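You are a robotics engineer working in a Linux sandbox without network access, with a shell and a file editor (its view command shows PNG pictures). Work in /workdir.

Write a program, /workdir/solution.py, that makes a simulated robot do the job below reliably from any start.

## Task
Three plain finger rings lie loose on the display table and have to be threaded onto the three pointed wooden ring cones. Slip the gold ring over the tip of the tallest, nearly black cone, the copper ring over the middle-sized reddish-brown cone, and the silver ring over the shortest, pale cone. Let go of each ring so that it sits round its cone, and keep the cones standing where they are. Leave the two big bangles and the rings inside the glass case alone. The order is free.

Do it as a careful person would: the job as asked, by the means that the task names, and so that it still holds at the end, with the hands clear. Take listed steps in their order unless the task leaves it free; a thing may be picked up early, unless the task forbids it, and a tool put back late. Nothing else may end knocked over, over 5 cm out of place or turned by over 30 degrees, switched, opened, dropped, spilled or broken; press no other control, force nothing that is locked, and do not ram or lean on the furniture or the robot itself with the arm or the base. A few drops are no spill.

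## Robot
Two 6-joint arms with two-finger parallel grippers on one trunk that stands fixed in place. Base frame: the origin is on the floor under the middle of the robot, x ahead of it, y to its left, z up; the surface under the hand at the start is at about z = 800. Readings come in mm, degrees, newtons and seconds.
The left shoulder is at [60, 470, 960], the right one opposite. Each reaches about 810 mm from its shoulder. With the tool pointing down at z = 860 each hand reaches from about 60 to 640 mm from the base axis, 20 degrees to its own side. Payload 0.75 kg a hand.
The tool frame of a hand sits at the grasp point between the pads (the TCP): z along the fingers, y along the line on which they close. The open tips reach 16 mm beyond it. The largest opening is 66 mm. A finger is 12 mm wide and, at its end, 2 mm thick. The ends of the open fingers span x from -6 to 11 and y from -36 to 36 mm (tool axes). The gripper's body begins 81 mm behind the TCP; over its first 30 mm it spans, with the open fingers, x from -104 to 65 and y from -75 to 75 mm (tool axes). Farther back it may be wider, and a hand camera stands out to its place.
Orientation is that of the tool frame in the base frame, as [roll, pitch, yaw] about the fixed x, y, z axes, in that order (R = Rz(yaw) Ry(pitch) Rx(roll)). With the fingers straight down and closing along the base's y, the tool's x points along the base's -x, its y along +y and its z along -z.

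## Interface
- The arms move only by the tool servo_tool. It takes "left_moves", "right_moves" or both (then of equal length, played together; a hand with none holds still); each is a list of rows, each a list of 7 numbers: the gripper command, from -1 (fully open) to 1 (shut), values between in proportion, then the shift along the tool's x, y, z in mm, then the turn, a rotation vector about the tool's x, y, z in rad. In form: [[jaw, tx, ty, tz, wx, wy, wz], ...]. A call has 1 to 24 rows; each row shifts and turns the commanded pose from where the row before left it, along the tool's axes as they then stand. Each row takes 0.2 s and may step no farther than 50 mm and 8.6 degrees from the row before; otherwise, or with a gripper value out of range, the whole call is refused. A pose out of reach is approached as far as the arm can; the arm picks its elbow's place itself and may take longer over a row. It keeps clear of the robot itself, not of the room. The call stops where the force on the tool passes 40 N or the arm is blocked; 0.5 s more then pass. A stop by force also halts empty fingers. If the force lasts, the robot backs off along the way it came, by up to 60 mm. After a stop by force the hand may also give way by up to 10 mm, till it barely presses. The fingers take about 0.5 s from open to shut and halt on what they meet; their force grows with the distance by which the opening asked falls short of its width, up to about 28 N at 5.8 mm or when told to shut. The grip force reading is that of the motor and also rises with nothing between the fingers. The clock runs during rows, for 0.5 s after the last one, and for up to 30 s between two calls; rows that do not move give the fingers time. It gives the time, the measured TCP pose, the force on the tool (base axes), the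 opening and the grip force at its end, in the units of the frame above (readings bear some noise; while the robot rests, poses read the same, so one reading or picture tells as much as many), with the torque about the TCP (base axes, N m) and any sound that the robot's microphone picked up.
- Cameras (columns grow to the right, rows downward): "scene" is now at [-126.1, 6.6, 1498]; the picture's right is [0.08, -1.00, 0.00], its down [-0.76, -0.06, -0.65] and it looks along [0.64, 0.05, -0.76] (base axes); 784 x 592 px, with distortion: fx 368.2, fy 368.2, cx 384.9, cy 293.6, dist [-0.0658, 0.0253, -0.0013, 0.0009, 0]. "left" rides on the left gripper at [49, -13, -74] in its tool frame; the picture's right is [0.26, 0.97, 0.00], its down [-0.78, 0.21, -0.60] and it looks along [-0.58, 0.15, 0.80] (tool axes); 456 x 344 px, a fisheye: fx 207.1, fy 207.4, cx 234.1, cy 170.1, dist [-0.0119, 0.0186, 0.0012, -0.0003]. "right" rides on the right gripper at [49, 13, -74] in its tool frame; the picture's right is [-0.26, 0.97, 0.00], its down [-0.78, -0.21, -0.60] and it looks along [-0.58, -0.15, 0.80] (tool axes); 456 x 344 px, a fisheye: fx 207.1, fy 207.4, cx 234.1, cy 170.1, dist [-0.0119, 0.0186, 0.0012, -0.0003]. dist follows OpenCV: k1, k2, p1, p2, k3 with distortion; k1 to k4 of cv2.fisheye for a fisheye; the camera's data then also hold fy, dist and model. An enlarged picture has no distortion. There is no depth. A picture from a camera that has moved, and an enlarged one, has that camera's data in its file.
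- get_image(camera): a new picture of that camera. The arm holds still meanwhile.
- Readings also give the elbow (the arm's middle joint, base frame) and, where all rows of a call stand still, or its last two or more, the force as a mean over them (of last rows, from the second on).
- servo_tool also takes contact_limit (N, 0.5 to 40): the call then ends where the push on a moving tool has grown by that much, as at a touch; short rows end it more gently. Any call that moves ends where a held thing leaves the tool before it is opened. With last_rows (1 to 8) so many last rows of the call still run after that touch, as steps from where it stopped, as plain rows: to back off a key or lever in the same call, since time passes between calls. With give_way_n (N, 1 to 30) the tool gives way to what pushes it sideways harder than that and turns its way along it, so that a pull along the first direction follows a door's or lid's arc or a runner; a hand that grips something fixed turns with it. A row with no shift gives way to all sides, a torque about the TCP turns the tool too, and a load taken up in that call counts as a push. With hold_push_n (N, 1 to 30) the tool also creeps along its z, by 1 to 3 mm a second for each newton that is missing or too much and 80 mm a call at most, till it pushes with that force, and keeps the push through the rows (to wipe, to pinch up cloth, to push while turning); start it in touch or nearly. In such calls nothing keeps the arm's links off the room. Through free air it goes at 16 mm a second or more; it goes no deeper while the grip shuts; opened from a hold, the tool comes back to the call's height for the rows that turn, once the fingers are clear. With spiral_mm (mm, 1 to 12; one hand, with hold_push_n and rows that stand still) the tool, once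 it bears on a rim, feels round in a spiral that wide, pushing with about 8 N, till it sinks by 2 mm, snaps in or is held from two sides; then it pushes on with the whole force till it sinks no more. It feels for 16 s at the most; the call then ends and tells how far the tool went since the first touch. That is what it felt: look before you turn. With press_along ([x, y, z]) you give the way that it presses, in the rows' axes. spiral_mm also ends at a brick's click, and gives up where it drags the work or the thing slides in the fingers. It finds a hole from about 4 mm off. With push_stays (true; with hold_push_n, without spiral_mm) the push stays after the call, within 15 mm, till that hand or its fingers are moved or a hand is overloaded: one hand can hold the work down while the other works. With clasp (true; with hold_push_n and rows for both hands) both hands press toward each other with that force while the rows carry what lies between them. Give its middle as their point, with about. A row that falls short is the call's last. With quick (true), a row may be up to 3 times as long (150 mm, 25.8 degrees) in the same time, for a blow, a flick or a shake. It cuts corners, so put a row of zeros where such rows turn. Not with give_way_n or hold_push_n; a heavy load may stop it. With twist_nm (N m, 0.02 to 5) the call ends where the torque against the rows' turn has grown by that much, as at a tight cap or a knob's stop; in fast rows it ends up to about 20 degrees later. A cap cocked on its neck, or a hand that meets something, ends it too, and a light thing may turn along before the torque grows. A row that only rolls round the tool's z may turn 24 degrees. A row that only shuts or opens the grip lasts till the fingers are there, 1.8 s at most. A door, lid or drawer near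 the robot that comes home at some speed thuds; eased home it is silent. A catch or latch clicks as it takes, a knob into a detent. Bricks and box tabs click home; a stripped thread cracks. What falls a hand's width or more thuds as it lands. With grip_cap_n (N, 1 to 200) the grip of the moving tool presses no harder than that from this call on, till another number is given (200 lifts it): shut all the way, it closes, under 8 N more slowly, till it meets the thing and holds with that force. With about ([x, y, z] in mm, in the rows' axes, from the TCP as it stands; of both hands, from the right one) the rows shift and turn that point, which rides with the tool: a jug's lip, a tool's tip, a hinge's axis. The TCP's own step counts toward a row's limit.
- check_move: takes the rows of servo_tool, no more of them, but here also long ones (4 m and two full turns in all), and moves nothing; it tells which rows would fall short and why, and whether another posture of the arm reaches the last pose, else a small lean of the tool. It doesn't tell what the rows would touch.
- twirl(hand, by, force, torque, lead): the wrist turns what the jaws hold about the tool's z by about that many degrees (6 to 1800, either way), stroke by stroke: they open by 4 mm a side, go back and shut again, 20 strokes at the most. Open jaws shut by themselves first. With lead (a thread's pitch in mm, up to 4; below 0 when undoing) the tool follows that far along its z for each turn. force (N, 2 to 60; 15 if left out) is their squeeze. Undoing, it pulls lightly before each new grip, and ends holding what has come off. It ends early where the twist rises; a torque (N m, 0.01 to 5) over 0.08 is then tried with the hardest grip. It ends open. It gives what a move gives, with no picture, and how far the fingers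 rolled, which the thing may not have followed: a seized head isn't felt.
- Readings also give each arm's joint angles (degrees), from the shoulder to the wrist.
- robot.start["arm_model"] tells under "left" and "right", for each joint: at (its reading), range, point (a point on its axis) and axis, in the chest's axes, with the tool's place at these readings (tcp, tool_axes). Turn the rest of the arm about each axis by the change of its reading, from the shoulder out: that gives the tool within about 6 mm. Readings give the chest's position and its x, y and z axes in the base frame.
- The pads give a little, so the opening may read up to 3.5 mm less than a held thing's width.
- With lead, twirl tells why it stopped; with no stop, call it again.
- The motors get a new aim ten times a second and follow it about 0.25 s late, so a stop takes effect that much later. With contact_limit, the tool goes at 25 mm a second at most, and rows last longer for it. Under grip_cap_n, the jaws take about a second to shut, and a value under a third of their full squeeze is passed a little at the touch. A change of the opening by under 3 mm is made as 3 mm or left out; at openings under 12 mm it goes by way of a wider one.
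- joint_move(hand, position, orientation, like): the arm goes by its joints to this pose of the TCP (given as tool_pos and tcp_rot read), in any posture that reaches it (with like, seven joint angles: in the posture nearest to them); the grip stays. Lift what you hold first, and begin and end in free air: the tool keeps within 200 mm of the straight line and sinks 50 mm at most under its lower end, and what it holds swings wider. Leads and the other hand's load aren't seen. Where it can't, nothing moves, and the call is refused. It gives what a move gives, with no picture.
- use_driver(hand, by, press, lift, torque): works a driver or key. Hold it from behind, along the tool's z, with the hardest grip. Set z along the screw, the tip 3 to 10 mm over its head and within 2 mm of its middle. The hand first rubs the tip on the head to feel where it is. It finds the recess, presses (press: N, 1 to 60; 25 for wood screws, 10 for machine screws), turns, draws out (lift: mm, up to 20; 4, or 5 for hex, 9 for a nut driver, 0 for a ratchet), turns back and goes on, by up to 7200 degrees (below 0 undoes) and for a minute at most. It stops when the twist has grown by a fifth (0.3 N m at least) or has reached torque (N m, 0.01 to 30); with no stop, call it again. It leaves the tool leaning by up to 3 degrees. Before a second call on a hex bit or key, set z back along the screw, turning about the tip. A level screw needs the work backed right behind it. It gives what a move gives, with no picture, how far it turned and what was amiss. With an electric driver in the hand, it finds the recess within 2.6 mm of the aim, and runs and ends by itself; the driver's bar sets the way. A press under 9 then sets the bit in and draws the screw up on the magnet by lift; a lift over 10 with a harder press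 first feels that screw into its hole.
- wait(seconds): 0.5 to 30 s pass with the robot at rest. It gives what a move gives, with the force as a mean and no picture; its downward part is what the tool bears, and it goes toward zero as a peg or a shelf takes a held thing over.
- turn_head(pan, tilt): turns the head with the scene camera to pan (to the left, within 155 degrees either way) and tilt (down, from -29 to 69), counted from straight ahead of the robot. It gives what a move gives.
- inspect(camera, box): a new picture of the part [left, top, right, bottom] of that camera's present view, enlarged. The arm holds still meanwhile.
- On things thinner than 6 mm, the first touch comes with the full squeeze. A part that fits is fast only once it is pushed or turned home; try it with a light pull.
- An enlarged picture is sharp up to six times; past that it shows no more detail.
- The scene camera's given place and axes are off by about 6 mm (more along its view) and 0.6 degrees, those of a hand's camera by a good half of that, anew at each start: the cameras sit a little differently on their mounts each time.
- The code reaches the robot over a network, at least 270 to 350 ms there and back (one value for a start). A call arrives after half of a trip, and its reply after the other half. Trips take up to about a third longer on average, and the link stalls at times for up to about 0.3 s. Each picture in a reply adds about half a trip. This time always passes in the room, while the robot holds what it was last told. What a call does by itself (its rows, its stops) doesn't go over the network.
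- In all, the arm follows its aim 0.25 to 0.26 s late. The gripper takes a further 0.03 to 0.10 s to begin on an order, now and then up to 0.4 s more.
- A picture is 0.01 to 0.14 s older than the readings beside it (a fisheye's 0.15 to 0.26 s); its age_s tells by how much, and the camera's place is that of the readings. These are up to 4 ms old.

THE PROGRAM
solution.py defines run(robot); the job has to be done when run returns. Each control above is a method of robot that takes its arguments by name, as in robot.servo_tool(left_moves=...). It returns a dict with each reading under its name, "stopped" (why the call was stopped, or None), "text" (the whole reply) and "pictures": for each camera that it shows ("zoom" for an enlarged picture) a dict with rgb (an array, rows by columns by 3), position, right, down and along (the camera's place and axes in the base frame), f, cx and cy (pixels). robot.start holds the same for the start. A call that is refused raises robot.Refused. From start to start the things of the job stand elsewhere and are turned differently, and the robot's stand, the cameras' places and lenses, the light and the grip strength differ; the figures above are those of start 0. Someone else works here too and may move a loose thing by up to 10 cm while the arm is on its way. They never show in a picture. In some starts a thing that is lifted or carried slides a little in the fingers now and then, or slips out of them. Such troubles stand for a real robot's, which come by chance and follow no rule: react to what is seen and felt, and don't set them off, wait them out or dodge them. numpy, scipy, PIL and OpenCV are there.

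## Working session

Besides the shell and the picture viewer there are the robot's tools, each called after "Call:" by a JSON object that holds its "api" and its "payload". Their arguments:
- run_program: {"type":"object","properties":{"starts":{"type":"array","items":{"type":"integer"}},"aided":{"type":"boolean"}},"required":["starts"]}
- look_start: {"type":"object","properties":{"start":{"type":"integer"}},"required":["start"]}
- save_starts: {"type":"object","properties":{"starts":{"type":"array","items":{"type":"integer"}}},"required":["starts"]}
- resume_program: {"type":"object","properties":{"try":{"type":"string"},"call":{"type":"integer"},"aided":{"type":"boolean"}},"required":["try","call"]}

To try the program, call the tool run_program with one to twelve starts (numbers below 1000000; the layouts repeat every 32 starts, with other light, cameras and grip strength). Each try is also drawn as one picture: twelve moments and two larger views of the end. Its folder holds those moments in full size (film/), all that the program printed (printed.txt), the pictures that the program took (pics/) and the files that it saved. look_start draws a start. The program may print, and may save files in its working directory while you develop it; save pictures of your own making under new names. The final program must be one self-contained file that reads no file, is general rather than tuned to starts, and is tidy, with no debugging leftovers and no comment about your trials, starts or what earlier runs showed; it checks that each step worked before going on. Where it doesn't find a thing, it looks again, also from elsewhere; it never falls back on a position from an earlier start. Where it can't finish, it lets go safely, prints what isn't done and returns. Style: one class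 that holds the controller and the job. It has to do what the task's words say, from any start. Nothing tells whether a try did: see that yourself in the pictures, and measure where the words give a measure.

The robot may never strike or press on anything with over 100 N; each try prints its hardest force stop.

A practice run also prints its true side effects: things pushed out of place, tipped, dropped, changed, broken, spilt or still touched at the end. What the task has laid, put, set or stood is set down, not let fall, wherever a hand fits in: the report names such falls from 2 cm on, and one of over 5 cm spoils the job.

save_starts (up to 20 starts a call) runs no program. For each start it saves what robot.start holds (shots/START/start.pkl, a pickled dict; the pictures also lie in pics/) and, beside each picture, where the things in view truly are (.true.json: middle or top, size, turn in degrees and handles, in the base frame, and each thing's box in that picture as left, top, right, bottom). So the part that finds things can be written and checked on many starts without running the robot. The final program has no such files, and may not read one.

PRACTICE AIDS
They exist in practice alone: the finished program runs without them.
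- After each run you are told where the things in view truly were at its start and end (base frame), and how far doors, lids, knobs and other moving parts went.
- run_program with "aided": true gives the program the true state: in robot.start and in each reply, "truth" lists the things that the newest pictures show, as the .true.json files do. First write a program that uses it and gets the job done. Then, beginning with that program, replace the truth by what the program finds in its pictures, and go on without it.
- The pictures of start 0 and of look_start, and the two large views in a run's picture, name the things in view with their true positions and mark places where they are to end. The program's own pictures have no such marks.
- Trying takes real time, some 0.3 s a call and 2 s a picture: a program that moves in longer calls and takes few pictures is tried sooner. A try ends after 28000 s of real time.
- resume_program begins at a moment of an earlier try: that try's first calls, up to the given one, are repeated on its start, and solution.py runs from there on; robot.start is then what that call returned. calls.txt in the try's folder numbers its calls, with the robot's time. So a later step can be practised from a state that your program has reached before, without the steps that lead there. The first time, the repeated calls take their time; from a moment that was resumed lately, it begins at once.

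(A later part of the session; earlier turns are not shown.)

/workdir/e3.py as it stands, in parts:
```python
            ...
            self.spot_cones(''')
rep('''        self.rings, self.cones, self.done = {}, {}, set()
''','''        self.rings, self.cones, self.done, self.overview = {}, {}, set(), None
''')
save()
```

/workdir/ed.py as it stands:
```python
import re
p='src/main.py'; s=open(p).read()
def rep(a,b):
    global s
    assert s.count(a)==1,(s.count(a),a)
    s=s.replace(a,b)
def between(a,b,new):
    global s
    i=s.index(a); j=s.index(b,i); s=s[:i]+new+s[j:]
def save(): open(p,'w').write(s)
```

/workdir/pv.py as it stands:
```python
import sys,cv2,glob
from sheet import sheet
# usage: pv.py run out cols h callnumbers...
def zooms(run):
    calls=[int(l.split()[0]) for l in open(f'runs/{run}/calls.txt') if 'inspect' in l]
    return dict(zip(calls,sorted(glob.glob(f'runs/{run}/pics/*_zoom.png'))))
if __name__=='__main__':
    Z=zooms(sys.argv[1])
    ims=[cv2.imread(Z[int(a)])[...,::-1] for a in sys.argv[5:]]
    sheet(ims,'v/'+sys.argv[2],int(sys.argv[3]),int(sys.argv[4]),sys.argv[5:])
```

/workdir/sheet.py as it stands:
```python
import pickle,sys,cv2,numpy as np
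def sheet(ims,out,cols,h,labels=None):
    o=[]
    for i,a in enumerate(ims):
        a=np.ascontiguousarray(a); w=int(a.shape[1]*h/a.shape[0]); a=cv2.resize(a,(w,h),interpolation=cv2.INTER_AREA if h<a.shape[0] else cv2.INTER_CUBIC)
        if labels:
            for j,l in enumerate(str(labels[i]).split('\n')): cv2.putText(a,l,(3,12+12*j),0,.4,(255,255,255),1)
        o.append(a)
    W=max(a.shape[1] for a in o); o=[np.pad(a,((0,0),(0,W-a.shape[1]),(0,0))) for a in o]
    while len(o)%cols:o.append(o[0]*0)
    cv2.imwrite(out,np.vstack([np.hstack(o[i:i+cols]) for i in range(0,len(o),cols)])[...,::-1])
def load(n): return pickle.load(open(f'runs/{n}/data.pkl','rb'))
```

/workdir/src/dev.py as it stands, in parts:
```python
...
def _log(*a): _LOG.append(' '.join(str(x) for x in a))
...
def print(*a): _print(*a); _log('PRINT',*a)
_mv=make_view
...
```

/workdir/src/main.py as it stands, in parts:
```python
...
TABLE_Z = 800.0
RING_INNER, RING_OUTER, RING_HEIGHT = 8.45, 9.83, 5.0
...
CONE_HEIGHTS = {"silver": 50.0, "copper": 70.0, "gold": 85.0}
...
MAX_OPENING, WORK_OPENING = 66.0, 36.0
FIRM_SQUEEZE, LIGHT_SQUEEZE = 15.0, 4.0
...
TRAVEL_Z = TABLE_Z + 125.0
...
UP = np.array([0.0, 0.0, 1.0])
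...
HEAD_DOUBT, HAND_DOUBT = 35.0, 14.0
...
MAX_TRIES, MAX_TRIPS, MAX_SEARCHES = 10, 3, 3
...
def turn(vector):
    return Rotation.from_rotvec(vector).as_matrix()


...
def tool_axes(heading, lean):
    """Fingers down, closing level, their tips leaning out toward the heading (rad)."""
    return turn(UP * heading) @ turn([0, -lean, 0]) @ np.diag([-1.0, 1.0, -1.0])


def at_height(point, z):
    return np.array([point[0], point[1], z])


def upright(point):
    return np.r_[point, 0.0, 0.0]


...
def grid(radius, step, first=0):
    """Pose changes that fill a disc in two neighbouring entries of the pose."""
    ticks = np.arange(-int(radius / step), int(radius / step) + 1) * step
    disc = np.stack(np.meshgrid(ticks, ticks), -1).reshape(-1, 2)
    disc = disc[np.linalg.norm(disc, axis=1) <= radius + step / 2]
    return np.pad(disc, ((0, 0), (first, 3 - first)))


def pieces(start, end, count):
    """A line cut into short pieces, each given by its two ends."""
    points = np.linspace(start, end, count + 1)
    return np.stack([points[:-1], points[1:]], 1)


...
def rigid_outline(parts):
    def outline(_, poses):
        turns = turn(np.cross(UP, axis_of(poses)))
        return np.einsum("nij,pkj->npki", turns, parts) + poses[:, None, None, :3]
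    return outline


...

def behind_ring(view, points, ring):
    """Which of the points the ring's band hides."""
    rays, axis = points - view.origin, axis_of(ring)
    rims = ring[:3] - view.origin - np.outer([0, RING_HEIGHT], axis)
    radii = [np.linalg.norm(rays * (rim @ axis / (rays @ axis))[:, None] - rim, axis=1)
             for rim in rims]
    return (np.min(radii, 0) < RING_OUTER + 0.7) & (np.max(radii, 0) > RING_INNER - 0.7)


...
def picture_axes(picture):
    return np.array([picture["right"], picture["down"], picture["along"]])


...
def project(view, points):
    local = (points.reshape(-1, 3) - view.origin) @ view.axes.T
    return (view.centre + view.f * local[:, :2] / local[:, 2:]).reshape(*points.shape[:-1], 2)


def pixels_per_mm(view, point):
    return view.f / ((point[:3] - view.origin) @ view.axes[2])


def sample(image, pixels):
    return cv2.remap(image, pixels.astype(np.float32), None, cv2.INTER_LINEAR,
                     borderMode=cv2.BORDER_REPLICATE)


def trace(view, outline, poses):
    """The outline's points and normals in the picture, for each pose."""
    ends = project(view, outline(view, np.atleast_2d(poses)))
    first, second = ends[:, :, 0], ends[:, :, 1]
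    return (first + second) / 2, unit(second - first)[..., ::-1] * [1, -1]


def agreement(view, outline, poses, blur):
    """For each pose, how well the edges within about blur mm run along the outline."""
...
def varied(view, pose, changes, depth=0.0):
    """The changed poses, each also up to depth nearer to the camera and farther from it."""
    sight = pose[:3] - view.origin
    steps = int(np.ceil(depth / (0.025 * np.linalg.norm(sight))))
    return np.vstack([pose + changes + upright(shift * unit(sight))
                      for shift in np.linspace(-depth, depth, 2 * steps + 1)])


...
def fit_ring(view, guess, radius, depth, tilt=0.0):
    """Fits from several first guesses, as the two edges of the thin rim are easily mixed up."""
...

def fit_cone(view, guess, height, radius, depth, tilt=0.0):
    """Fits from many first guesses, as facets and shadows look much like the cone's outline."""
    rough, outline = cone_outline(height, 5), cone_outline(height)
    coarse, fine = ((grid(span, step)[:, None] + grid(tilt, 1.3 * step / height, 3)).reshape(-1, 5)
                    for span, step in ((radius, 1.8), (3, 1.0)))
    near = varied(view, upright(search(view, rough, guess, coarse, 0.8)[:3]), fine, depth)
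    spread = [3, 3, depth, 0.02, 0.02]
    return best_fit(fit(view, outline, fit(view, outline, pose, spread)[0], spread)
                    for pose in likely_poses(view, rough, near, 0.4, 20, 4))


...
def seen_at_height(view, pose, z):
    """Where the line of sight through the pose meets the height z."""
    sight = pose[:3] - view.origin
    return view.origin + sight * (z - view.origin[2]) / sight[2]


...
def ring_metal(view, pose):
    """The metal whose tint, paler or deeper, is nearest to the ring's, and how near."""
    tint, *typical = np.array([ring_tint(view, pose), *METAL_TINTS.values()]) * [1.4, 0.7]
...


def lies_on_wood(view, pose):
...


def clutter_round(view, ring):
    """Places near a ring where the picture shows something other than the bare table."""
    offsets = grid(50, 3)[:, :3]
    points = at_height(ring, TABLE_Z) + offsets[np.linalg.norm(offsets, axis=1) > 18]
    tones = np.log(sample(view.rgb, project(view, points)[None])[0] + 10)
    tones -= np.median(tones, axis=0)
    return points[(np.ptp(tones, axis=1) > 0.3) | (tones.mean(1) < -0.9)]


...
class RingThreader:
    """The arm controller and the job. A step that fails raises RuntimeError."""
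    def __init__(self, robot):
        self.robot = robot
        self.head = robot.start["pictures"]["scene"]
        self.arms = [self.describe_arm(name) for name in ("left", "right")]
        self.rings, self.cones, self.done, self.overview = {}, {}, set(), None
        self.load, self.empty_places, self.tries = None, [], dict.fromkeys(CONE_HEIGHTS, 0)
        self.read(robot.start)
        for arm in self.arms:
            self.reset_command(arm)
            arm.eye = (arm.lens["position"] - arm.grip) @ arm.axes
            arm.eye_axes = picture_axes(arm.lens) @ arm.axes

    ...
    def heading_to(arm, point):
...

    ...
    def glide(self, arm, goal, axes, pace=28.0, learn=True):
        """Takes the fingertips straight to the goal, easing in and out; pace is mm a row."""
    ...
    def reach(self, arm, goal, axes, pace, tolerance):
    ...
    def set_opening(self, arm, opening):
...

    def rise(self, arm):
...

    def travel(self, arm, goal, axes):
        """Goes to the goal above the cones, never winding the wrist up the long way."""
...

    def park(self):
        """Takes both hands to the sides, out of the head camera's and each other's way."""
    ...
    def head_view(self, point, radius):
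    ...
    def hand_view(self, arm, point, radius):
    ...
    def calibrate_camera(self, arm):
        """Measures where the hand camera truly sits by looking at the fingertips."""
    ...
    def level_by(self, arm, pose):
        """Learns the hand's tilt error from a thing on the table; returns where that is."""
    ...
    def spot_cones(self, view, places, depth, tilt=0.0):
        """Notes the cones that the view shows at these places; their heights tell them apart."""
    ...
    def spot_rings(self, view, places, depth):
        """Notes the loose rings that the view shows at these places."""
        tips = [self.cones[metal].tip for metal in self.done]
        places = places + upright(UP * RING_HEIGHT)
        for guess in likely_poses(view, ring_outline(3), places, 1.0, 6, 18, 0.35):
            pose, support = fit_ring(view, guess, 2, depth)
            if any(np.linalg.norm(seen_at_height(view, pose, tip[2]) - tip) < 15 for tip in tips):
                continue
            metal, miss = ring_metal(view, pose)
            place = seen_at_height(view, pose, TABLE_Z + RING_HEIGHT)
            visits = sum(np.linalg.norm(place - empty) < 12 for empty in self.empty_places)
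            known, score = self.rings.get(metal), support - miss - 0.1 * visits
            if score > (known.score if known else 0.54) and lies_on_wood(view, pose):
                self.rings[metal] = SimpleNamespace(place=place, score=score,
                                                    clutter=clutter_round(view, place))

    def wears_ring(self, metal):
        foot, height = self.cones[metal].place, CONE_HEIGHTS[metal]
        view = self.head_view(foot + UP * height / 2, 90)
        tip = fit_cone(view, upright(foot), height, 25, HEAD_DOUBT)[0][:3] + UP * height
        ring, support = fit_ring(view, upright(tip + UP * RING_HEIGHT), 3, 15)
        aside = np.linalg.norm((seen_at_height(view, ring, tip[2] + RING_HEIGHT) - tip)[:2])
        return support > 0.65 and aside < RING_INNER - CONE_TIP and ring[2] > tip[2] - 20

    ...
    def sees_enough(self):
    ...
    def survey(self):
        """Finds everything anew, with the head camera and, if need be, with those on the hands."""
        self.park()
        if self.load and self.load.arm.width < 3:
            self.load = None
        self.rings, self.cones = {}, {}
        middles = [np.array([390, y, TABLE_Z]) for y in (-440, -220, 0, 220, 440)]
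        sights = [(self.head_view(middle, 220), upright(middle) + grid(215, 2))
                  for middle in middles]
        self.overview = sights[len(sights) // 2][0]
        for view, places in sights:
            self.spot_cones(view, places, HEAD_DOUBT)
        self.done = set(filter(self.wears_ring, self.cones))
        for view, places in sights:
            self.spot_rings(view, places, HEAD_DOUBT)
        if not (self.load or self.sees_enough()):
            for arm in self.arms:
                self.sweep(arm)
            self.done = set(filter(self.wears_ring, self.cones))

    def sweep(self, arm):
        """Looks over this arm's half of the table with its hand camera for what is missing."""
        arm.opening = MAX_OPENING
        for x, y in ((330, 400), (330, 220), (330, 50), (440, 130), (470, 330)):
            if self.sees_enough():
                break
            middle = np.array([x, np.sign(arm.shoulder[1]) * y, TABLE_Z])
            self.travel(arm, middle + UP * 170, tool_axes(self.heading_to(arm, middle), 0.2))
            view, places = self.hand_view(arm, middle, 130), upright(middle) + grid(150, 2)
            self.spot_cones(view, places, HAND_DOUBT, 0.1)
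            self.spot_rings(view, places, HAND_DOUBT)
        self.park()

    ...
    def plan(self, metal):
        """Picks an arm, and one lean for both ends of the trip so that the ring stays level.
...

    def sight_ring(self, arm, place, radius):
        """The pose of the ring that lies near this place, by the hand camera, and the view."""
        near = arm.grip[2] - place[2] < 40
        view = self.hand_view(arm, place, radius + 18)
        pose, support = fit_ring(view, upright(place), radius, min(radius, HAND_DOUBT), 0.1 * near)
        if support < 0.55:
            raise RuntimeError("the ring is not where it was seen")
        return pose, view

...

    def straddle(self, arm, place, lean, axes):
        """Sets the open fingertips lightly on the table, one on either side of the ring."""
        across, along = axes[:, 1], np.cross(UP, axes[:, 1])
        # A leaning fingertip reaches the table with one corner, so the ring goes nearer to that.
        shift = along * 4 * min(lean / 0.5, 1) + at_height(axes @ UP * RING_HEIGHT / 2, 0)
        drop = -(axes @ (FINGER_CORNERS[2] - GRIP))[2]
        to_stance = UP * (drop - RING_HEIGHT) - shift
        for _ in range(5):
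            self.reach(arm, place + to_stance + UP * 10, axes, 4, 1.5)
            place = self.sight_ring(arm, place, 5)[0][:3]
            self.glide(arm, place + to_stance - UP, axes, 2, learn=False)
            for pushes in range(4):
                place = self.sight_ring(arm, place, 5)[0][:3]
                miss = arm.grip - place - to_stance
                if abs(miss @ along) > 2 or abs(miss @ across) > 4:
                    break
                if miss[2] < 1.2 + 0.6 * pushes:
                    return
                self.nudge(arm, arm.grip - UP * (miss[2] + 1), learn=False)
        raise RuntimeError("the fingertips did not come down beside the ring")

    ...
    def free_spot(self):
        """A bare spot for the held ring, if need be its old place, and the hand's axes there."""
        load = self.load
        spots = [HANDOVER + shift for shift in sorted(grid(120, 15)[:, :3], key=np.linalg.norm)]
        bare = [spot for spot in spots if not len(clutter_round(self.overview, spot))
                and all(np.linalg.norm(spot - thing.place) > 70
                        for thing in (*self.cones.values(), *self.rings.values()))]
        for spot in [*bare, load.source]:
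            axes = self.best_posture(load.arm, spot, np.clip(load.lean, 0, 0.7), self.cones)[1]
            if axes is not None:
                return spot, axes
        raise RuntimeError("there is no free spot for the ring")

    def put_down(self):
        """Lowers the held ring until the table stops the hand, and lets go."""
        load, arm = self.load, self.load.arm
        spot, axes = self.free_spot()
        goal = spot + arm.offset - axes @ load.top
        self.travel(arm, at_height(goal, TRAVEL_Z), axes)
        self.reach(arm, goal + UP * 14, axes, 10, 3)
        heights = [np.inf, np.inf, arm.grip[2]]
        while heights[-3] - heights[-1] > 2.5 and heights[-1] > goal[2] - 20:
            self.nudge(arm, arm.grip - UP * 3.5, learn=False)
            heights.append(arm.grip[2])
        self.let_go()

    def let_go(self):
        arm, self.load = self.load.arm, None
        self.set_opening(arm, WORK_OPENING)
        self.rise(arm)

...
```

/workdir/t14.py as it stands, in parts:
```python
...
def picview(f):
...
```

View /workdir/v/e.png

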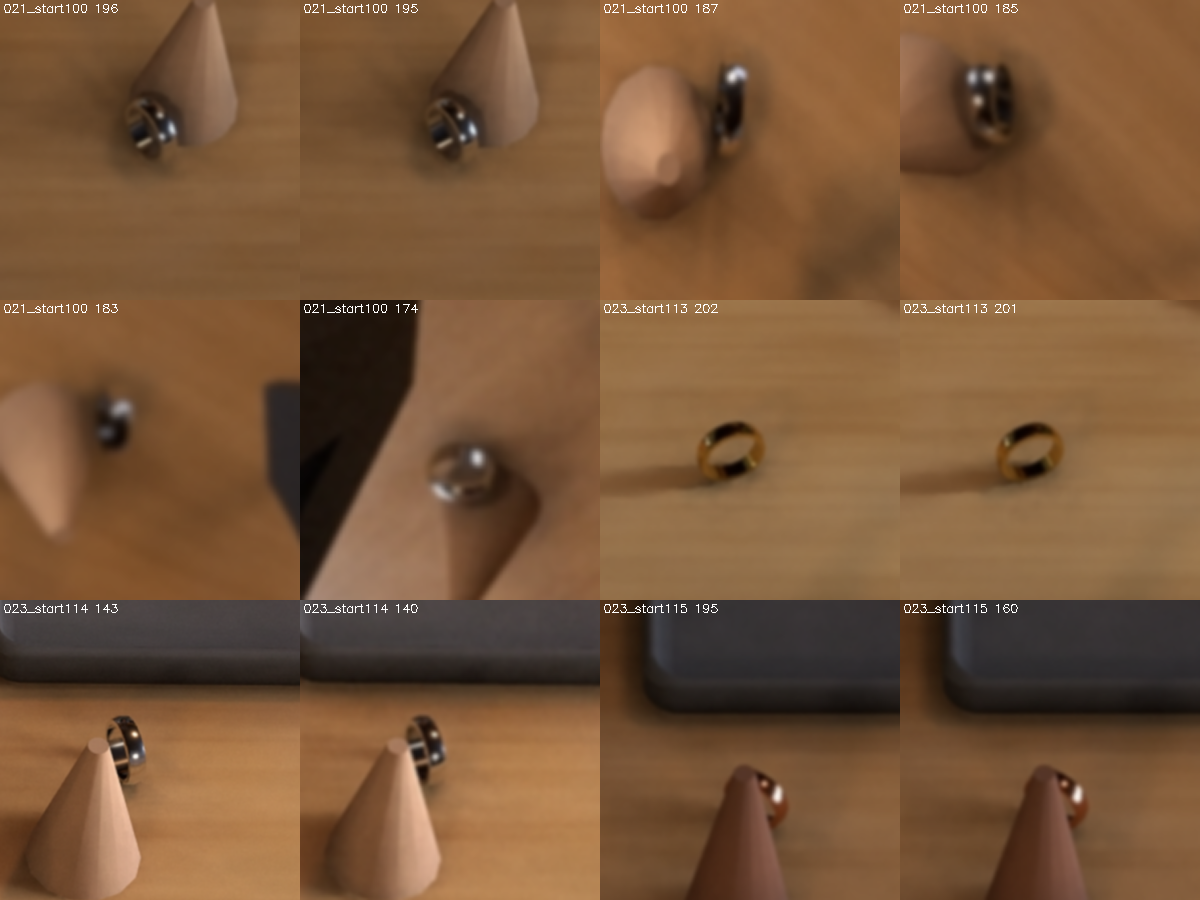

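```bash
cd /workdir && cat > t20.py <<'EOF'
from t14 import *
def novelty(view, earlier, places):
    sigma = 5 * pixels_per_mm(view, places.mean(0))
    gain = np.sqrt(view.edges[..., 2]) - cv2.dilate(np.sqrt(earlier.edges[..., 2]), np.ones((3, 3)))
    return sample(cv2.GaussianBlur(np.maximum(gain, 0), (0, 0), sigma), project(view, places[:, :3]).reshape(-1,1,2)[:32000] if 0 else project(view, places[:, :3])[None])[0] * sigma
for run,p in(('021_start100',[375,-121,810]),('023_start113',[449,63,810]),('023_start114',[435,-100,810]),('023_start115',[428,-44,810]),('021_start107',[0,0,0]),('021_start102',[0,0,0])):
    Z=list(zooms(run).values()); J=[json.load(open(f[:-3]+'json')) for f in Z]; C=[]
    for i,y in enumerate((-440,-220,0,220,440)):
        k=[n for n,j in enumerate(J) if (j['cx'],j['f'])==(J[i]['cx'],J[i]['f'])][-1]
        a,b=picview(Z[i]),picview(Z[k]); places=upright(np.array([390,y,810.]))+grid(215,3); s=novelty(b,a,places)
        for _ in range(4):
            n=np.argmax(s); C.append((float(s[n]),places[n,:2],lies_on_wood(b,places[n]-[0,0,5,0,0]))); s[np.linalg.norm(places-places[n],axis=1)<25]=0
    print(run,p); print('   ',' '.join('%.2f%s%s'%(c[0],c[1].astype(int),'' if c[2] else 'x') for c in sorted(C,key=lambda c:-c[0])[:12]))
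EOF
python t20.py
```

```text
021_start100 [375, -121, 810]
    1.94[ 384 -124] 1.89[ 384 -123] 1.75[423 287] 1.70[348 -25] 1.69[348 -24] 1.66[423 289] 0.46[402 274] 0.39[402 272] 0.29[324 -16] 0.26[324 -15] 0.16[504 623] 0.09[ 360 -115]
023_start113 [449, 63, 810]
    2.11[450  70] 2.09[450  69] 1.90[381  79] 1.86[381  78] 1.49[423 -64] 1.49[423 -63] 0.30[435  90] 0.30[435  91] 0.29[357  70] 0.11[405 -46] 0.04[432 -40] 0.02[450 -61]
023_start114 [435, -100, 810]
    2.18[435 -93] 2.06[435 -94] 1.51[441  58] 1.48[441  57] 1.42[537 114] 1.42[534 121] 0.37[423  75] 0.34[423  76] 0.28[558 112] 0.07[462 -94] 0.05[435 -67] 0.04[411 -85]
023_start115 [428, -44, 810]
    1.95[375 263] 1.88[375 262] 1.39[411 -49] 1.33[411 -51] 1.31[ 378 -254] 1.27[ 378 -253] 1.05[ 378 -227] 0.39[351 254] 0.35[351 253] 0.29[480 632] 0.12[408 -22] 0.12[408 -24]
021_start107 [0, 0, 0]
    1.83[384 -48] 1.82[384 -46] 1.21[ 372 -193] 1.20[ 375 -186] 0.21[366 -30] 0.17[360 -55] 0.13[ 354 -175] 0.11[360 -57] 0.02[213 326] 0.02[198 347] 0.02[300 133] 0.02[477 638]
021_start102 [0, 0, 0]
    2.09[342  88] 2.05[342  87] 1.89[333 -97] 1.88[333 -96] 1.47[ 306 -257] 1.36[ 306 -256] 0.29[318  79] 0.24[318  78] 0.24[309 -88] 0.21[309 -87] 0.07[ 324 -239] 0.07[324 106]
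```

```bash
cd /workdir && python - <<'EOF'
from ed import *
rep('''def behind_ring(view''','''def standing_outline(heading):
    """Both rims of a ring that stands on its edge, about its middle."""
    angles = pieces(0, 2 * np.pi, 24)
    spokes = np.stack([0 * angles, np.cos(angles), np.sin(angles)], -1)
    rims = [spokes * radius + [side * RING_HEIGHT / 2, 0, 0]
            for radius in (RING_INNER, RING_OUTER) for side in (-1, 1)]
    return rigid_outline(np.vstack(rims) @ turn(UP * heading))


def behind_ring(view''')
rep('''def fit_cone(view, guess''','''def fit_standing_ring(view, guess, radius, depth):
    poses = varied(view, guess, grid(radius, 1.2), depth)
    scores = np.max([agreement(view, standing_outline(heading), poses, 0.5)
                     for heading in np.radians(np.arange(0, 180, 10))], axis=0)
    return poses[np.argmax(scores)], scores.max()


def fit_cone(view, guess''')
rep('''def clutter_round(view''','''def novelty(view, earlier, points):
    """How much edge the view shows round each point that an earlier view like it lacks."""
    now, before = np.sqrt(view.edges[..., 2]), np.sqrt(earlier.edges[..., 2])
    gain = np.maximum(now - cv2.dilate(before, np.ones((3, 3))), 0)
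    sigma = 5 * pixels_per_mm(view, points.mean(0))
    return sigma * sample(cv2.GaussianBlur(gain, (0, 0), sigma), project(view, points)[None])[0]


def clutter_round(view''')
rep('''self.rings, self.cones, self.done, self.overview = {}, {}, set(), None
''','''self.rings, self.cones, self.done = {}, {}, set()
        self.views, self.first_views = [], []
''')
rep('''                self.rings[metal] = SimpleNamespace(place=place, score=score,
''','''                self.rings[metal] = SimpleNamespace(place=place, score=score, standing=False,
''')
rep('''    def wears_ring(self''','''    def spot_stray(self, view, earlier, places):
        """Takes something that is new on the table for a lost ring that stands on its edge."""
        points = places[::2, :3] + UP * RING_OUTER
        scores = novelty(view, earlier, points)
        for known in [self.cones[metal].tip for metal in self.done] + self.empty_places:
            covered = seen_at_height(view, known, TABLE_Z + RING_OUTER)
            scores[np.linalg.norm(points - covered, axis=1) < 22] = 0
        place, score = points[np.argmax(scores)], scores.max()
        for metal in set(CONE_HEIGHTS) - self.done:
            known = self.rings.get(metal)
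            if score > (known.score if known else 0.7) and lies_on_wood(view, upright(place)):
                self.rings[metal] = SimpleNamespace(place=place, score=score, standing=True,
                                                    clutter=clutter_round(view, place))

    def wears_ring(self''')
between('''        middles = [np.array([390''','''    def sweep(self''','''        middles = [np.array([390, y, TABLE_Z]) for y in (-440, -220, 0, 220, 440)]
        areas = [upright(middle) + grid(215, 2) for middle in middles]
        self.views = [self.head_view(middle, 220) for middle in middles]
        self.first_views = self.first_views or self.views
        for view, places in zip(self.views, areas):
            self.spot_cones(view, places, HEAD_DOUBT)
        self.done = set(filter(self.wears_ring, self.cones))
        for view, places in zip(self.views, areas):
            self.spot_rings(view, places, HEAD_DOUBT)
        if self.load or self.sees_enough():
            return
        for arm in self.arms:
            self.sweep(arm)
        self.done = set(filter(self.wears_ring, self.cones))
        if not self.sees_enough():
            for view, earlier, places in zip(self.views, self.first_views, areas):
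                self.spot_stray(view, earlier, places)

''')
between('''    def sight_ring(self''','''    def straddle(self''','''    def sight_ring(self, arm, place, radius, standing=False):
        """The pose of the ring near this place, by the hand camera, and the view."""
        view, depth = self.hand_view(arm, place, radius + 18), min(radius, HAND_DOUBT)
        if standing:
            pose, support = fit_standing_ring(view, upright(place), radius, depth)
        else:
            near = arm.grip[2] - place[2] < 40
            pose, support = fit_ring(view, upright(place), radius, depth, 0.1 * near)
        if support < (0.3 if standing else 0.55):
            raise RuntimeError("the ring is not where it was seen")
        return pose, view

    def approach(self, arm, ring, axes):
        """Comes down over the ring in stages, measuring it anew at each."""
        place = ring.place + arm.offset
        arm.opening, arm.squeeze = WORK_OPENING, FIRM_SQUEEZE
        self.travel(arm, at_height(place, TRAVEL_Z), axes)
        for radius, height in ((40, 60), (16, 22)):
            if not arm.calibrated:
                self.calibrate_camera(arm)
            place = self.sight_ring(arm, place, radius, ring.standing)[0][:3]
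            self.reach(arm, place + UP * height, axes, 10, 4)
        if not arm.calibrated:
            raise RuntimeError("the hand camera does not make out the fingertips")
        return self.sight_ring(arm, place, 10, ring.standing)

    def pick(self, metal):
        """Lifts the ring. One that stands on its edge is lifted only to be laid flat."""
        arm, lean, axes, relay = self.plan(metal)
        ring = self.rings[metal]
        self.empty_places.append(ring.place)
        pose, view = self.approach(arm, ring, axes)
        if not ring.standing and ring_metal(view, pose)[0] not in {metal, *self.done}:
            raise RuntimeError(f"the ring between the fingers is not the {metal} one")
        self.empty_places.pop()
        if ring.standing:
            place, top = pose[:3], RING_HEIGHT - RING_OUTER
            self.reach(arm, place, axes, 4, 2)
            # Put down at another lean, it tips over.
            lean, relay = (lean + 0.45 if lean < 0.3 else 0), True
        else:
            place, top = self.level_by(arm, pose), RING_HEIGHT / 2
            self.straddle(arm, place, lean, axes)
        arm.offset = place - ring.place
        self.set_opening(arm, 0)
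        if not (2 if ring.standing else 2 * RING_OUTER - 3) < arm.width < 2 * RING_OUTER + 3:
            self.set_opening(arm, WORK_OPENING)
            raise RuntimeError("the fingers missed the ring")
        self.load = SimpleNamespace(
            arm=arm, metal=metal, source=at_height(ring.place, TABLE_Z + RING_HEIGHT), lean=lean,
            trips_left=0 if relay else MAX_TRIPS, top=UP @ arm.axes * top, axis=UP @ arm.axes)
        self.rise(arm)

''')
rep('''        bare = [spot for spot in spots if not len(clutter_round(self.overview, spot))
''','''        overview = self.views[len(self.views) // 2]
        bare = [spot for spot in spots if not len(clutter_round(overview, spot))
''')
rep('''            heights.append(arm.grip[2])
        self.let_go()
''','''            heights.append(arm.grip[2])
        if arm.width < RING_OUTER:
            # Held by its faces, the ring is still on its edge: one finger pushes it over.
            self.set_opening(arm, WORK_OPENING)
            self.glide(arm, arm.grip + axes[:, 1] * 28 + UP * 12, axes, 4)
        self.let_go()
''')
rep("self.load.arm.width < 3:","self.load.arm.width < 2:")
save()
EOF
cat > src/res.py <<'EOF'


# ---- resume helper: first views from an earlier try ----
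import glob as _g, json as _j
_sv=RingThreader.survey; _n=[0]
def _survey(s):
    if not s.first_views:
        for f in sorted(_g.glob('/workdir/runs/%s/pics/*_zoom.png'%FROM))[:5]:
            j=_j.load(open(f[:-3]+'json')); j['rgb']=cv2.imread(f)[...,::-1]; s.first_views.append(_mv(j,np.array(j['position']),picture_axes(j)))
    _sv(s)
RingThreader.survey=_survey
RingThreader.sweep=lambda s,arm:None
EOF
cat >> src/dev.py <<'EOF'
_fs=fit_standing_ring
def fit_standing_ring(view,*a):
    p,s=_fs(view,*a); H=np.radians(np.arange(0,180,10)); h=max(H,key=lambda h:agreement(view,standing_outline(h),p[None],.5)[0])
    _VIEWS[view.id].setdefault('calls',[]).append(('standing',a,{}))
    _FITS.append(dict(view=view.id,pose=p,sup=s,uv=trace(view,standing_outline(h),p)[0][0],by='standing')); _log('   STANDING',view.id,p[:3],round(np.degrees(h)),'%.2f'%s); return p,s
EOF
(cat src/main.py src/dev.py src/res.py; echo "FROM='023_start113'") > solution.py; python -c "import solution"; tail -12 runs/023_start113/calls.txt | tr '\n' ';'; echo; sed -n 130,175p runs/023_start113/calls.txt | tr '\n' ';'
```

```text
195 444.1 s servo_tool;196 447.4 s servo_tool;197 453.1 s servo_tool;198 454.8 s servo_tool;199 455.1 s inspect;200 455.8 s inspect;201 456.4 s inspect;202 457.1 s inspect;203 457.7 s inspect;204 464.3 s inspect;205 465.3 s inspect;206 466.1 s inspect;
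130 290.4 s inspect;131 291.3 s inspect;132 301.2 s servo_tool;133 304.1 s servo_tool;134 304.4 s inspect;135 308.4 s servo_tool;136 308.8 s inspect;137 312.0 s servo_tool;138 312.3 s inspect;139 315.7 s servo_tool;140 317.6 s servo_tool;141 319.6 s servo_tool;142 319.9 s inspect;143 323.8 s servo_tool;144 324.1 s inspect;145 327.3 s servo_tool;146 332.8 s servo_tool;147 335.9 s servo_tool;148 336.2 s inspect;149 339.2 s servo_tool;150 339.6 s inspect;151 344.6 s servo_tool;152 345.0 s inspect;153 348.0 s servo_tool;154 348.4 s inspect;155 352.6 s servo_tool;156 352.9 s inspect;157 357.3 s servo_tool;158 357.7 s inspect;159 360.4 s servo_tool;160 364.3 s servo_tool;161 370.0 s servo_tool;162 371.9 s servo_tool;163 372.3 s inspect;164 372.9 s inspect;165 373.5 s inspect;166 374.2 s inspect;167 374.9 s inspect;168 380.5 s inspect;169 381.4 s inspect;170 382.3 s inspect;171 392.6 s servo_tool;172 393.7 s servo_tool;173 394.0 s inspect;174 398.2 s servo_tool;175 398.5 s inspect;
```

Call:
{"api": "resume_program", "payload": {"try": "023_start113", "call": 206}}

```text
start 113: the program crashed; ended at 466 s after 0 calls; force stops 0; side effects: wide ring tipped; wide ring tipped; wide ring tipped; wide ring was dropped, not set down; picture: runs/024_start113/film.png
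truly, at the start (base frame, mm): plain ring middle [297.0, 241.0, 802.0], turned -163.0 degrees; ring cone middle [353.0, 184.0, 842.0], turned 72.0 degrees; plain ring middle [310.0, -39.0, 802.0], turned -145.0 degrees; ring cone middle [328.0, 66.0, 835.0], turned -123.0 degrees; plain ring middle [293.0, -209.0, 802.0], turned 70.0 degrees; ring cone middle [385.0, -62.0, 825.0], turned 97.0 degrees; copper bangle middle [492.0, 200.0, 806.0], turned -90.0 degrees; silver bangle middle [492.0, 300.0, 806.0], turned -90.0 degrees; ring box lid middle [497.0, 420.0, 829.0], turned -96.0 degrees; jewellery tray middle [572.0, -110.0, 808.0], turned -90.0 degrees; ring box middle [497.0, 420.0, 816.0], turned -96.0 degrees; sponge middle [570.0, -350.0, 816.0]; ring box lid middle [497.0, 510.0, 829.0], turned -82.0 degrees; ring box middle [497.0, 510.0, 816.0], turned -82.0 degrees
truly, at the end (base frame, mm): plain ring middle [449.0, 63.0, 810.0], turned -68.0 degrees; ring cone middle [353.0, 184.0, 842.0], turned 72.0 degrees; plain ring middle [328.0, 66.0, 872.0], turned 126.0 degrees; ring cone middle [328.0, 66.0, 835.0], turned -122.0 degrees; plain ring middle [385.0, -61.0, 852.0], turned 159.0 degrees; ring cone middle [385.0, -62.0, 825.0], turned 97.0 degrees; ring box lid middle [497.0, 510.0, 829.0], turned -82.0 degrees; ring box lid middle [497.0, 420.0, 829.0], turned -96.0 degrees; ring box middle [497.0, 510.0, 816.0], turned -82.0 degrees; ring box middle [497.0, 420.0, 816.0], turned -96.0 degrees; silver bangle middle [492.0, 300.0, 806.0], turned -90.0 degrees; earring card middle [570.0, -480.0, 803.0], turned -96.0 degrees; sponge middle [570.0, -350.0, 816.0]; card wallet middle [570.0, -610.0, 804.0], turned -83.0 degrees; copper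 bangle middle [492.0, 200.0, 806.0], turned -90.0 degrees
Traceback (most recent call last):
  File "solution.py", line 1055, in run
    try: RingThreader(robot).run()
         ~~~~~~~~~~~~^^^^^^^
  File "solution.py", line 392, in __init__
    self.head = robot.start["pictures"]["scene"]
                ~~~~~~~~~~~~~~~~~~~~~~~^^^^^^^^^
KeyError: 'scene'
```

```bash
cd /workdir && cat >> src/res.py <<'EOF'
_run=run
def run(robot):
    st=dict(robot.wait(seconds=.5)); st['pictures']={c:robot.get_image(camera=c)['pictures'][c] for c in('scene','left','right')}
    st['arm_model']=robot.start.get('arm_model') or _pk.load(open('/workdir/shots/0/start.pkl','rb'))['arm_model']
    st.setdefault('chest position',[0,0,960.]); robot.start=st; _run(robot)
EOF
(cat src/main.py src/dev.py src/res.py; echo "FROM='023_start113'") > solution.py
```

```text
(no output)
```

Call:
{"api": "resume_program", "payload": {"try": "023_start113", "call": 206}}

```text
start 113: the program ran to its end; ended at 692 s after 94 calls; force stops 0; side effects: wide ring tipped; wide ring tipped; wide ring tipped; picture: runs/025_start113/film.png
truly, at the start (base frame, mm): plain ring middle [297.0, 241.0, 802.0], turned -163.0 degrees; ring cone middle [353.0, 184.0, 842.0], turned 72.0 degrees; plain ring middle [310.0, -39.0, 802.0], turned -145.0 degrees; ring cone middle [328.0, 66.0, 835.0], turned -123.0 degrees; plain ring middle [293.0, -209.0, 802.0], turned 70.0 degrees; ring cone middle [385.0, -62.0, 825.0], turned 97.0 degrees; copper bangle middle [492.0, 200.0, 806.0], turned -90.0 degrees; silver bangle middle [492.0, 300.0, 806.0], turned -90.0 degrees; ring box lid middle [497.0, 420.0, 829.0], turned -96.0 degrees; jewellery tray middle [572.0, -110.0,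 808.0], turned -90.0 degrees; ring box middle [497.0, 420.0, 816.0], turned -96.0 degrees; sponge middle [570.0, -350.0, 816.0]; ring box lid middle [497.0, 510.0, 829.0], turned -82.0 degrees; ring box middle [497.0, 510.0, 816.0], turned -82.0 degrees
truly, at the end (base frame, mm): plain ring middle [353.0, 183.0, 887.0], turned -5.0 degrees; ring cone middle [353.0, 184.0, 842.0], turned 71.0 degrees; plain ring middle [328.0, 66.0, 872.0], turned 126.0 degrees; ring cone middle [328.0, 66.0, 835.0], turned -122.0 degrees; plain ring middle [385.0, -61.0, 852.0], turned 159.0 degrees; ring cone middle [385.0, -62.0, 825.0], turned 97.0 degrees; ring box lid middle [497.0, 420.0, 829.0], turned -96.0 degrees; ring box lid middle [497.0, 510.0, 829.0], turned -82.0 degrees; ring box middle [497.0, 420.0, 816.0], turned -96.0 degrees; ring box middle [497.0, 510.0, 816.0], turned -82.0 degrees; silver bangle middle [492.0, 300.0, 806.0], turned -90.0 degrees; earring card middle [570.0, -480.0, 803.0], turned -96.0 degrees; sponge middle [570.0, -350.0, 816.0]; card wallet middle [570.0, -610.0, 804.0], turned -83.0 degrees; copper bangle middle [492.0, 200.0, 806.0], turned -90.0 degrees
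Done: the silver ring is on its cone.
Done: the copper ring is on its cone.
Done: the gold ring is on its cone.
```

```bash
cd /workdir && grep -v "   fit \|ring_tint" runs/025_start113/log.txt | head -34 | cut -c1-200; (cat src/main.py src/dev.py src/res.py; echo "FROM='021_start100'") > solution.py; sed -n 118,135p runs/021_start100/calls.txt | tr '\n' ';'
```

```text
  473.5 glide travel l [ 299.9  470.  1029.9] err [0.7 0.7 3.9] F [-10.  -2.  -9.] w 65.5
  475.5 glide travel r [ 299.9 -470.  1029.9] err [-0.3  0.2  4.6] F [-9.  1. -7.] w 65.5
SURVEY ['copper', 'silver'] Rg [452.  70.] 2.11 Cs [384.3 -56.6] 0.92 Cg [353.1 190.7] 1.00 Cc [327.6  72.1] 0.97
PLAN gold left lean 10 twist 0 clutter 0 
  496.4 glide travel l [452.  70. 925.] err [ 1.4  3.8 -5. ] F [-18.  19.  -4.] w 35.2
   STANDING 12 [453.2  62.7 796.6] 150 0.42
   ring-grip [ 12.  -10.  122.9]
  515.9 glide reach l [453.2  62.7 856.6] err [ 1.2  2.4 -0.2] F [ 2. -1.  4.] w 35.2
   STANDING 13 [449.7  64.7 809.3] 160 0.60
   ring-grip [10.9 -4.1 45.8]
  522.9 glide reach l [449.7  64.7 831.3] err [2.3 1.  1. ] F [ 5. -5.  7.] w 35.2
   STANDING 14 [449.6  64.  807.2] 160 0.65
   ring-grip [ 5.  -3.1 24.7]
  529.3 glide reach l [449.6  64.  807.2] err [-1.6  3.4 -2.9] F [-11.  11.   2.] w 35.2
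  531.2 nudge reach l [449.6  64.  807.2] err [0.5 0.9 0.8] F [-13.  14.  -2.] w 35.2
  opening 0 4.1 17.0 [450.6  62.7 808.3]
  540.4 glide reach l [450.6  62.7 925. ] err [ -1.4  -0.7 -11.2] F [ -3.   2. -10.] w 4.1
  543.0 glide reach l [450.6  62.7 925. ] err [ 0.1 -3.7  4.6] F [ 14. -16.  -0.] w 4.1
  548.7 glide travel l [315.6  -6.7 925. ] err [ -2.8   3.4 -10.3] F [-5. 24. -3.] w 4.1
  553.4 glide reach l [315.6  -6.7 820.7] err [ 2.4  5.6 -5.6] F [ 1. -5.  5.] w 4.1
  556.0 glide reach l [315.6  -6.7 820.7] err [0.3 1.1 0.3] F [-0.  4. -8.] w 4.1
  557.9 nudge put_down l [315.9  -5.5 817.5] err [-0.2  1.8 -1.5] F [  3. -14.  -1.] w 4.1
  559.8 nudge put_down l [315.6  -3.8 812.5] err [ 0.   1.9 -1.5] F [  3. -17.  -0.] w 4.1
  561.7 nudge put_down l [315.7  -1.9 807.5] err [ 0.1 -0.1  2.7] F [  3. -19.   4.] w 4.1
  563.5 nudge put_down l [315.8  -2.  806.7] err [ 0.3 -0.2  3.5] F [  2. -19.   4.] w 4.1
  opening 36.0 36.1 0.0 [316.1  -2.2 810.2]
  570.6 glide put_down l [307.   24.3 822.2] err [0.8 0.5 2.2] F [  6. -21.  -5.] w 36.1
  opening 36.0 36.1 0.0 [307.8  24.8 824.4]
  577.6 glide reach l [307.8  24.8 925. ] err [-1.1 -1.3 -1.3] F [ 0.  2. -9.] w 36.1
LETGO
  585.5 glide travel l [ 299.9  470.  1029.9] err [ 1.7 -5.4  7.4] F [-11.  -2.  -9.] w 36.1
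SURVEY ['copper', 'silver'] Rg [309.   18.4] 0.93 Cs [384.4 -56.5] 0.94 Cg [353.1 190.8] 1.00 Cc [327.6  72.1] 0.96
PLAN gold left lean 10 twist 120 clutter 0 
  607.5 glide travel l [306.6  12.4 925. ] err [ 1.2  2.3 -9.1] F [-10.  25.  -5.] w 36.1
118 267.3 s inspect;119 271.8 s servo_tool;120 272.1 s inspect;121 276.6 s servo_tool;122 277.0 s inspect;123 281.3 s servo_tool;124 281.7 s inspect;125 284.4 s servo_tool;126 287.3 s servo_tool;127 292.1 s servo_tool;128 292.4 s inspect;129 293.0 s inspect;130 293.7 s inspect;131 294.4 s inspect;132 295.1 s inspect;133 298.8 s inspect;134 299.6 s inspect;135 300.4 s inspect;
```

Call:
{"api": "resume_program", "payload": {"try": "021_start100", "call": 128}}

```text
start 100: the program ran to its end; ended at 1040 s after 298 calls; force stops 6, the hardest at 43 N; side effects: wide ring tipped; picture: runs/026_start100/film.png
truly, at the start (base frame, mm): plain ring middle [269.0, 99.0, 802.0], turned -171.0 degrees; ring cone middle [350.0, 256.0, 842.0], turned 43.0 degrees; plain ring middle [260.0, -165.0, 802.0], turned 124.0 degrees; ring cone middle [288.0, -18.0, 835.0], turned -24.0 degrees; plain ring middle [257.0, -316.0, 802.0], turned 85.0 degrees; ring cone middle [393.0, -133.0, 825.0], turned 131.0 degrees; copper bangle middle [467.0, 100.0, 806.0], turned -90.0 degrees; silver bangle middle [467.0, 200.0, 806.0], turned -90.0 degrees; ring box lid middle [472.0, 320.0, 829.0], turned -96.0 degrees; ring box middle [472.0, 320.0, 816.0], turned -96.0 degrees; jewellery tray middle [522.0, -210.0, 808.0], turned -90.0 degrees; ring box lid middle [472.0, 410.0, 829.0], turned -82.0 degrees; ring box middle [472.0, 410.0, 816.0], turned -82.0 degrees; round palm bag middle [714.0, -19.0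, 819.0], turned -90.0 degrees
truly, at the end (base frame, mm): plain ring middle [349.0, 256.0, 887.0], turned -145.0 degrees; ring cone middle [350.0, 256.0, 842.0], turned 43.0 degrees; plain ring middle [289.0, -18.0, 872.0], turned 137.0 degrees; ring cone middle [288.0, -18.0, 835.0], turned -24.0 degrees; plain ring middle [365.0, -121.0, 810.0], turned 65.0 degrees; ring cone middle [390.0, -116.0, 825.0], turned 130.0 degrees; ring box lid middle [472.0, 410.0, 829.0], turned -82.0 degrees; ring box middle [472.0, 410.0, 816.0], turned -82.0 degrees; ring box lid middle [472.0, 320.0, 829.0], turned -96.0 degrees; sponge middle [520.0, -450.0, 816.0]; ring box middle [472.0, 320.0, 816.0], turned -96.0 degrees; earring card middle [520.0, -580.0, 803.0], turned -96.0 degrees; silver bangle middle [467.0, 200.0, 806.0], turned -90.0 degrees; card wallet middle [520.0, -710.0, 804.0], turned -83.0 degrees; jewellery tray middle [522.0, -210.0, 808.0], turned -90.0 degrees
Trouble: stopped in row 6 (right hand): the force on the tool passed its limit at 43 N (the readings are from after the stop); the commanded pose is now the measured one.
Trouble: the fingers missed the ring.
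Trouble: stopped in row 12 (right hand): the force on the tool passed its limit at 40 N (the readings are from after the stop); the commanded pose is now the measured one.
Trouble: the fingers missed the ring.
Trouble: the ring is not where it was seen.
Trouble: stopped in row 10 (right hand): the force on the tool passed its limit at 40 N (the readings are from after the stop); the commanded pose is now the measured one.
Trouble: stopped in row 9 (right hand): the force on the tool passed its limit at 40 N (the readings are from after the stop); the commanded pose is now the measured one.
Trouble: stopped in row 8 (right hand): the force on the tool passed its limit at 40 N (the readings are from after the stop); the commanded pose is now the measured one.
Trouble: stopped in row 3 (right hand): the held thing left the tool; the commanded pose is now the measured one.
Trouble: stopped in row 15 (right hand): the force on the tool passed its limit at 40 N (the readings are from after the stop); the commanded pose is now the measured one.
Not done: the silver ring is not on its cone.
Done: the copper ring is on its cone.
Done: the gold ring is on its cone.
```

```bash
cd /workdir && cp src/main_v3.py solution.py; grep -v "   fit \|ring_tint\|ring-grip" runs/026_start100/log.txt | head -40 | cut -c1-160; ids=$(grep STANDING runs/026_start100/log.txt | awk '{print $2}' | head -12); python sv.py 026_start100 s.png 4 300 $ids
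```

```text
  299.9 glide travel l [ 300.   469.9 1030.1] err [0.2 0.6 5.1] F [-11.  -2.  -8.] w 65.5
  301.7 glide travel r [ 300.  -470.1 1030.1] err [-0.3 -1.   3.9] F [12.  0.  6.] w 65.5
SURVEY ['copper', 'gold'] Rs [ 384. -124.] 1.94 Cs [ 401.2 -134. ] 0.92 Cc [296.5 -20.2] 0.99 Cg [356.7 251. ] 0.99
PLAN silver right lean 0 twist 100 clutter 12 
  317.8 glide travel r [ 341.8 -297.5  979.5] err [-0.9 -2.1 -2.3] F [-9. -6. -2.] w 35.1
  326.0 glide travel r [ 384. -124.  925.] err [ 1.3 -0.9 -4.4] F [-12. -13.  -2.] w 35.1
   STANDING 12 [ 401.1 -145.8  796.2] 130 0.68
  341.5 glide reach r [ 401.1 -145.8  856.2] err [ 0.4 -1.8 -3.7] F [2. 3. 6.] w 35.1
  343.4 nudge reach r [ 401.1 -145.8  856.2] err [ 3.4 -0.3  0.6] F [-7. -8. -4.] w 35.1
   STANDING 13 [ 391.  -128.5  782.8] 140 0.74
  349.8 glide reach r [ 391.  -128.5  804.8] err [ 2.8 -3.2 -0.9] F [2. 2. 5.] w 35.1
  351.7 nudge reach r [ 391.  -128.5  804.8] err [ 1.4 -2.  -0.4] F [-3. -4. -3.] w 35.1
   STANDING 14 [ 396.  -121.7  792. ] 140 0.67
  356.3 glide reach r [ 396.  -121.7  792. ] err [ 1.7 -2.1 11.2] F [-21. -25.  19.] w 37.8
  359.0 glide reach r [ 396.  -121.7  792. ] err [ 1.6 -2.5 11.2] F [-17. -20.  26.] w 37.1
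  361.9 glide reach r [ 396.  -121.7  792. ] err [ 1.9 -2.2 11.3] F [-7. -9. 37.] w 37.8
TEXT 363.9 ['stops so far: 1, the hardest at 43 N', 'stopped in row 6 (right hand): the force on the tool passed its limit at 43 N (the readings are from after 
PRINT Trouble: stopped in row 6 (right hand): the force on the tool passed its limit at 43 N (the readings are from after the stop); the commanded pose is now t
TEXT 369.6 ['stops so far: 1, the hardest at 43 N']
  369.6 glide reach r [ 397.  -124.8  925. ] err [ -5.8   5.9 -14.5] F [ 2.  1. -8.] w 35.1
TEXT 372.8 ['stops so far: 1, the hardest at 43 N']
  372.8 glide reach r [ 397.  -124.8  925. ] err [-3.   1.5  0.8] F [ 3.  3. -7.] w 35.1
TEXT 378.5 ['stops so far: 1, the hardest at 43 N']
TEXT 381.0 ['stops so far: 1, the hardest at 43 N']
  381.0 glide travel r [ 347.  -296.7  978. ] err [-4.  -0.5  0.3] F [11.  7.  1.] w 35.1
TEXT 384.9 ['stops so far: 1, the hardest at 43 N']
  384.9 glide travel r [ 300.  -470.1 1030.1] err [ 0.2 -0.6 -0.6] F [ 6.  2. -1.] w 35.1
SURVEY ['copper', 'gold'] Rs [ 384. -124.] 1.75 Cs [ 408.  -123.6] 0.94 Cc [296.5 -20.2] 0.98 Cg [356.6 250.9] 0.99
PLAN silver right lean 0 twist -50 clutter 6 
TEXT 402.8 ['stops so far: 1, the hardest at 43 N']
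TEXT 403.8 ['stops so far: 1, the hardest at 43 N']
  403.8 glide travel r [ 384. -124.  925.] err [-1.3  0.7 -3.5] F [-12. -14.  -4.] w 35.1
   STANDING 26 [ 411.2 -135.5  800.7] 110 0.59
TEXT 417.8 ['stops so far: 1, the hardest at 43 N']
  417.8 glide reach r [ 411.2 -135.5  860.7] err [ 0.2  5.6 -0.5] F [2. 2. 6.] w 35.1
TEXT 420.3 ['stops so far: 1, the hardest at 43 N']
  420.3 glide reach r [ 411.2 -135.5  860.7] err [-2.8 -0.2 -1.4] F [ 8.  8. -3.] w 35.1
   STANDING 27 [ 406.8 -133.2  787.4] 100 0.47
TEXT 426.2 ['stops so far: 1, the hardest at 43 N']
  426.2 glide reach r [ 406.8 -133.2  809.4] err [-1.   1.6 -0.3] F [2. 2. 6.] w 35.1
```

View /workdir/v/s.png

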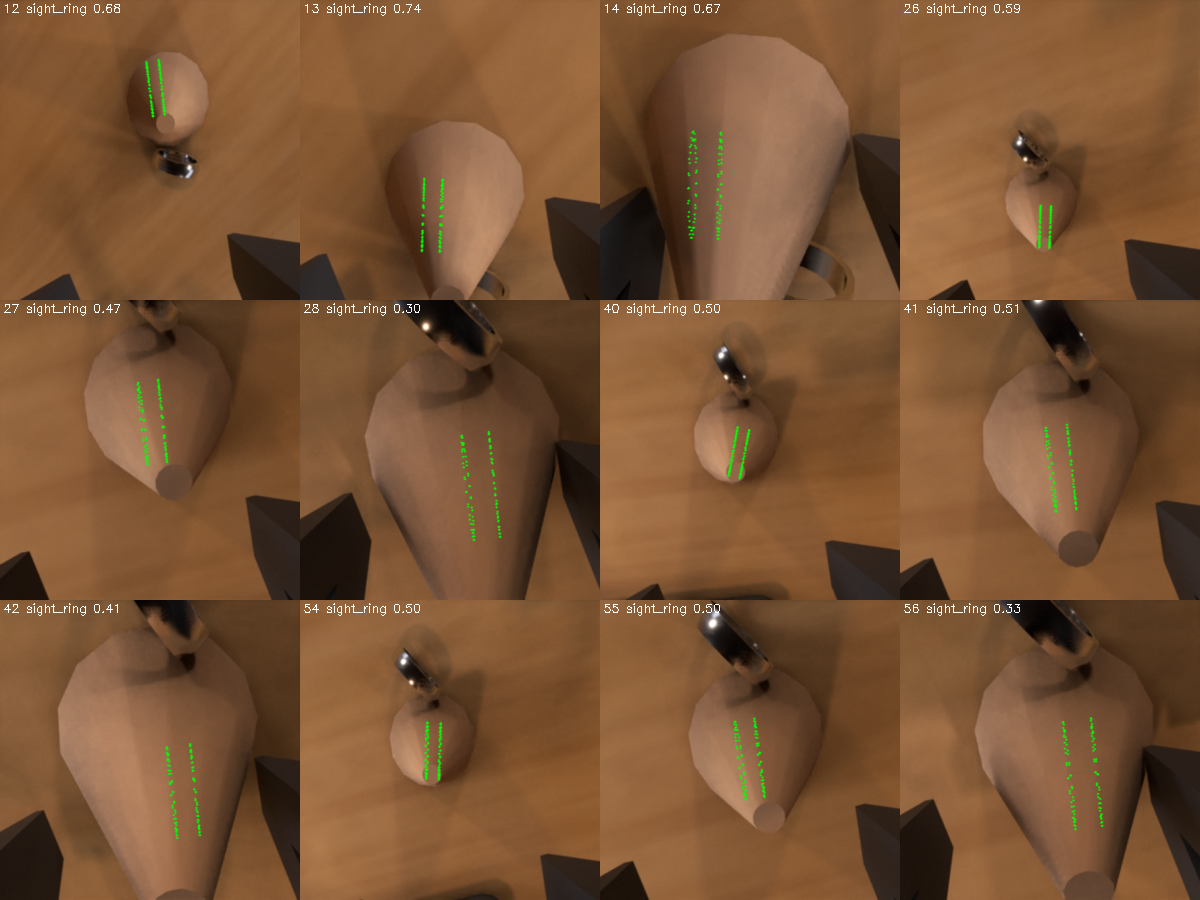

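```bash
cd /workdir && cat > src/look.py <<'EOF'
def _look(s):
    s.robot.turn_head(pan=0, tilt=55); s.head = s.robot.get_image(camera="scene")["pictures"]["scene"]; s.survey()
    p=np.array(TRUE,float); arm=min(s.arms,key=lambda a:np.linalg.norm(a.shoulder-p)); arm.opening=WORK_OPENING
    for tw,lean in((0,.2),(-50,.15),(50,.15),(100,0)):
        axes=tool_axes(s.heading_to(arm,p)+np.radians(tw),lean)
        s.travel(arm,at_height(p,TRAVEL_Z),axes)
        if not arm.calibrated: s.calibrate_camera(arm)
        s.hand_view(arm,p,58); _VIEWS[-1]['job']=(p,40)
        s.reach(arm,p+UP*65,axes,10,4); s.hand_view(arm,p,34); _VIEWS[-1]['job']=(p,16)
    s.park()
RingThreader.run=_look
EOF
mk(){ (cat src/main.py src/dev.py src/res.py src/look.py; echo "FROM='$1'; TRUE=$2") > solution.py; }; declare -f mk > mk.sh; mk 021_start100 [375,-121,810]
```

```text
(no output)
```

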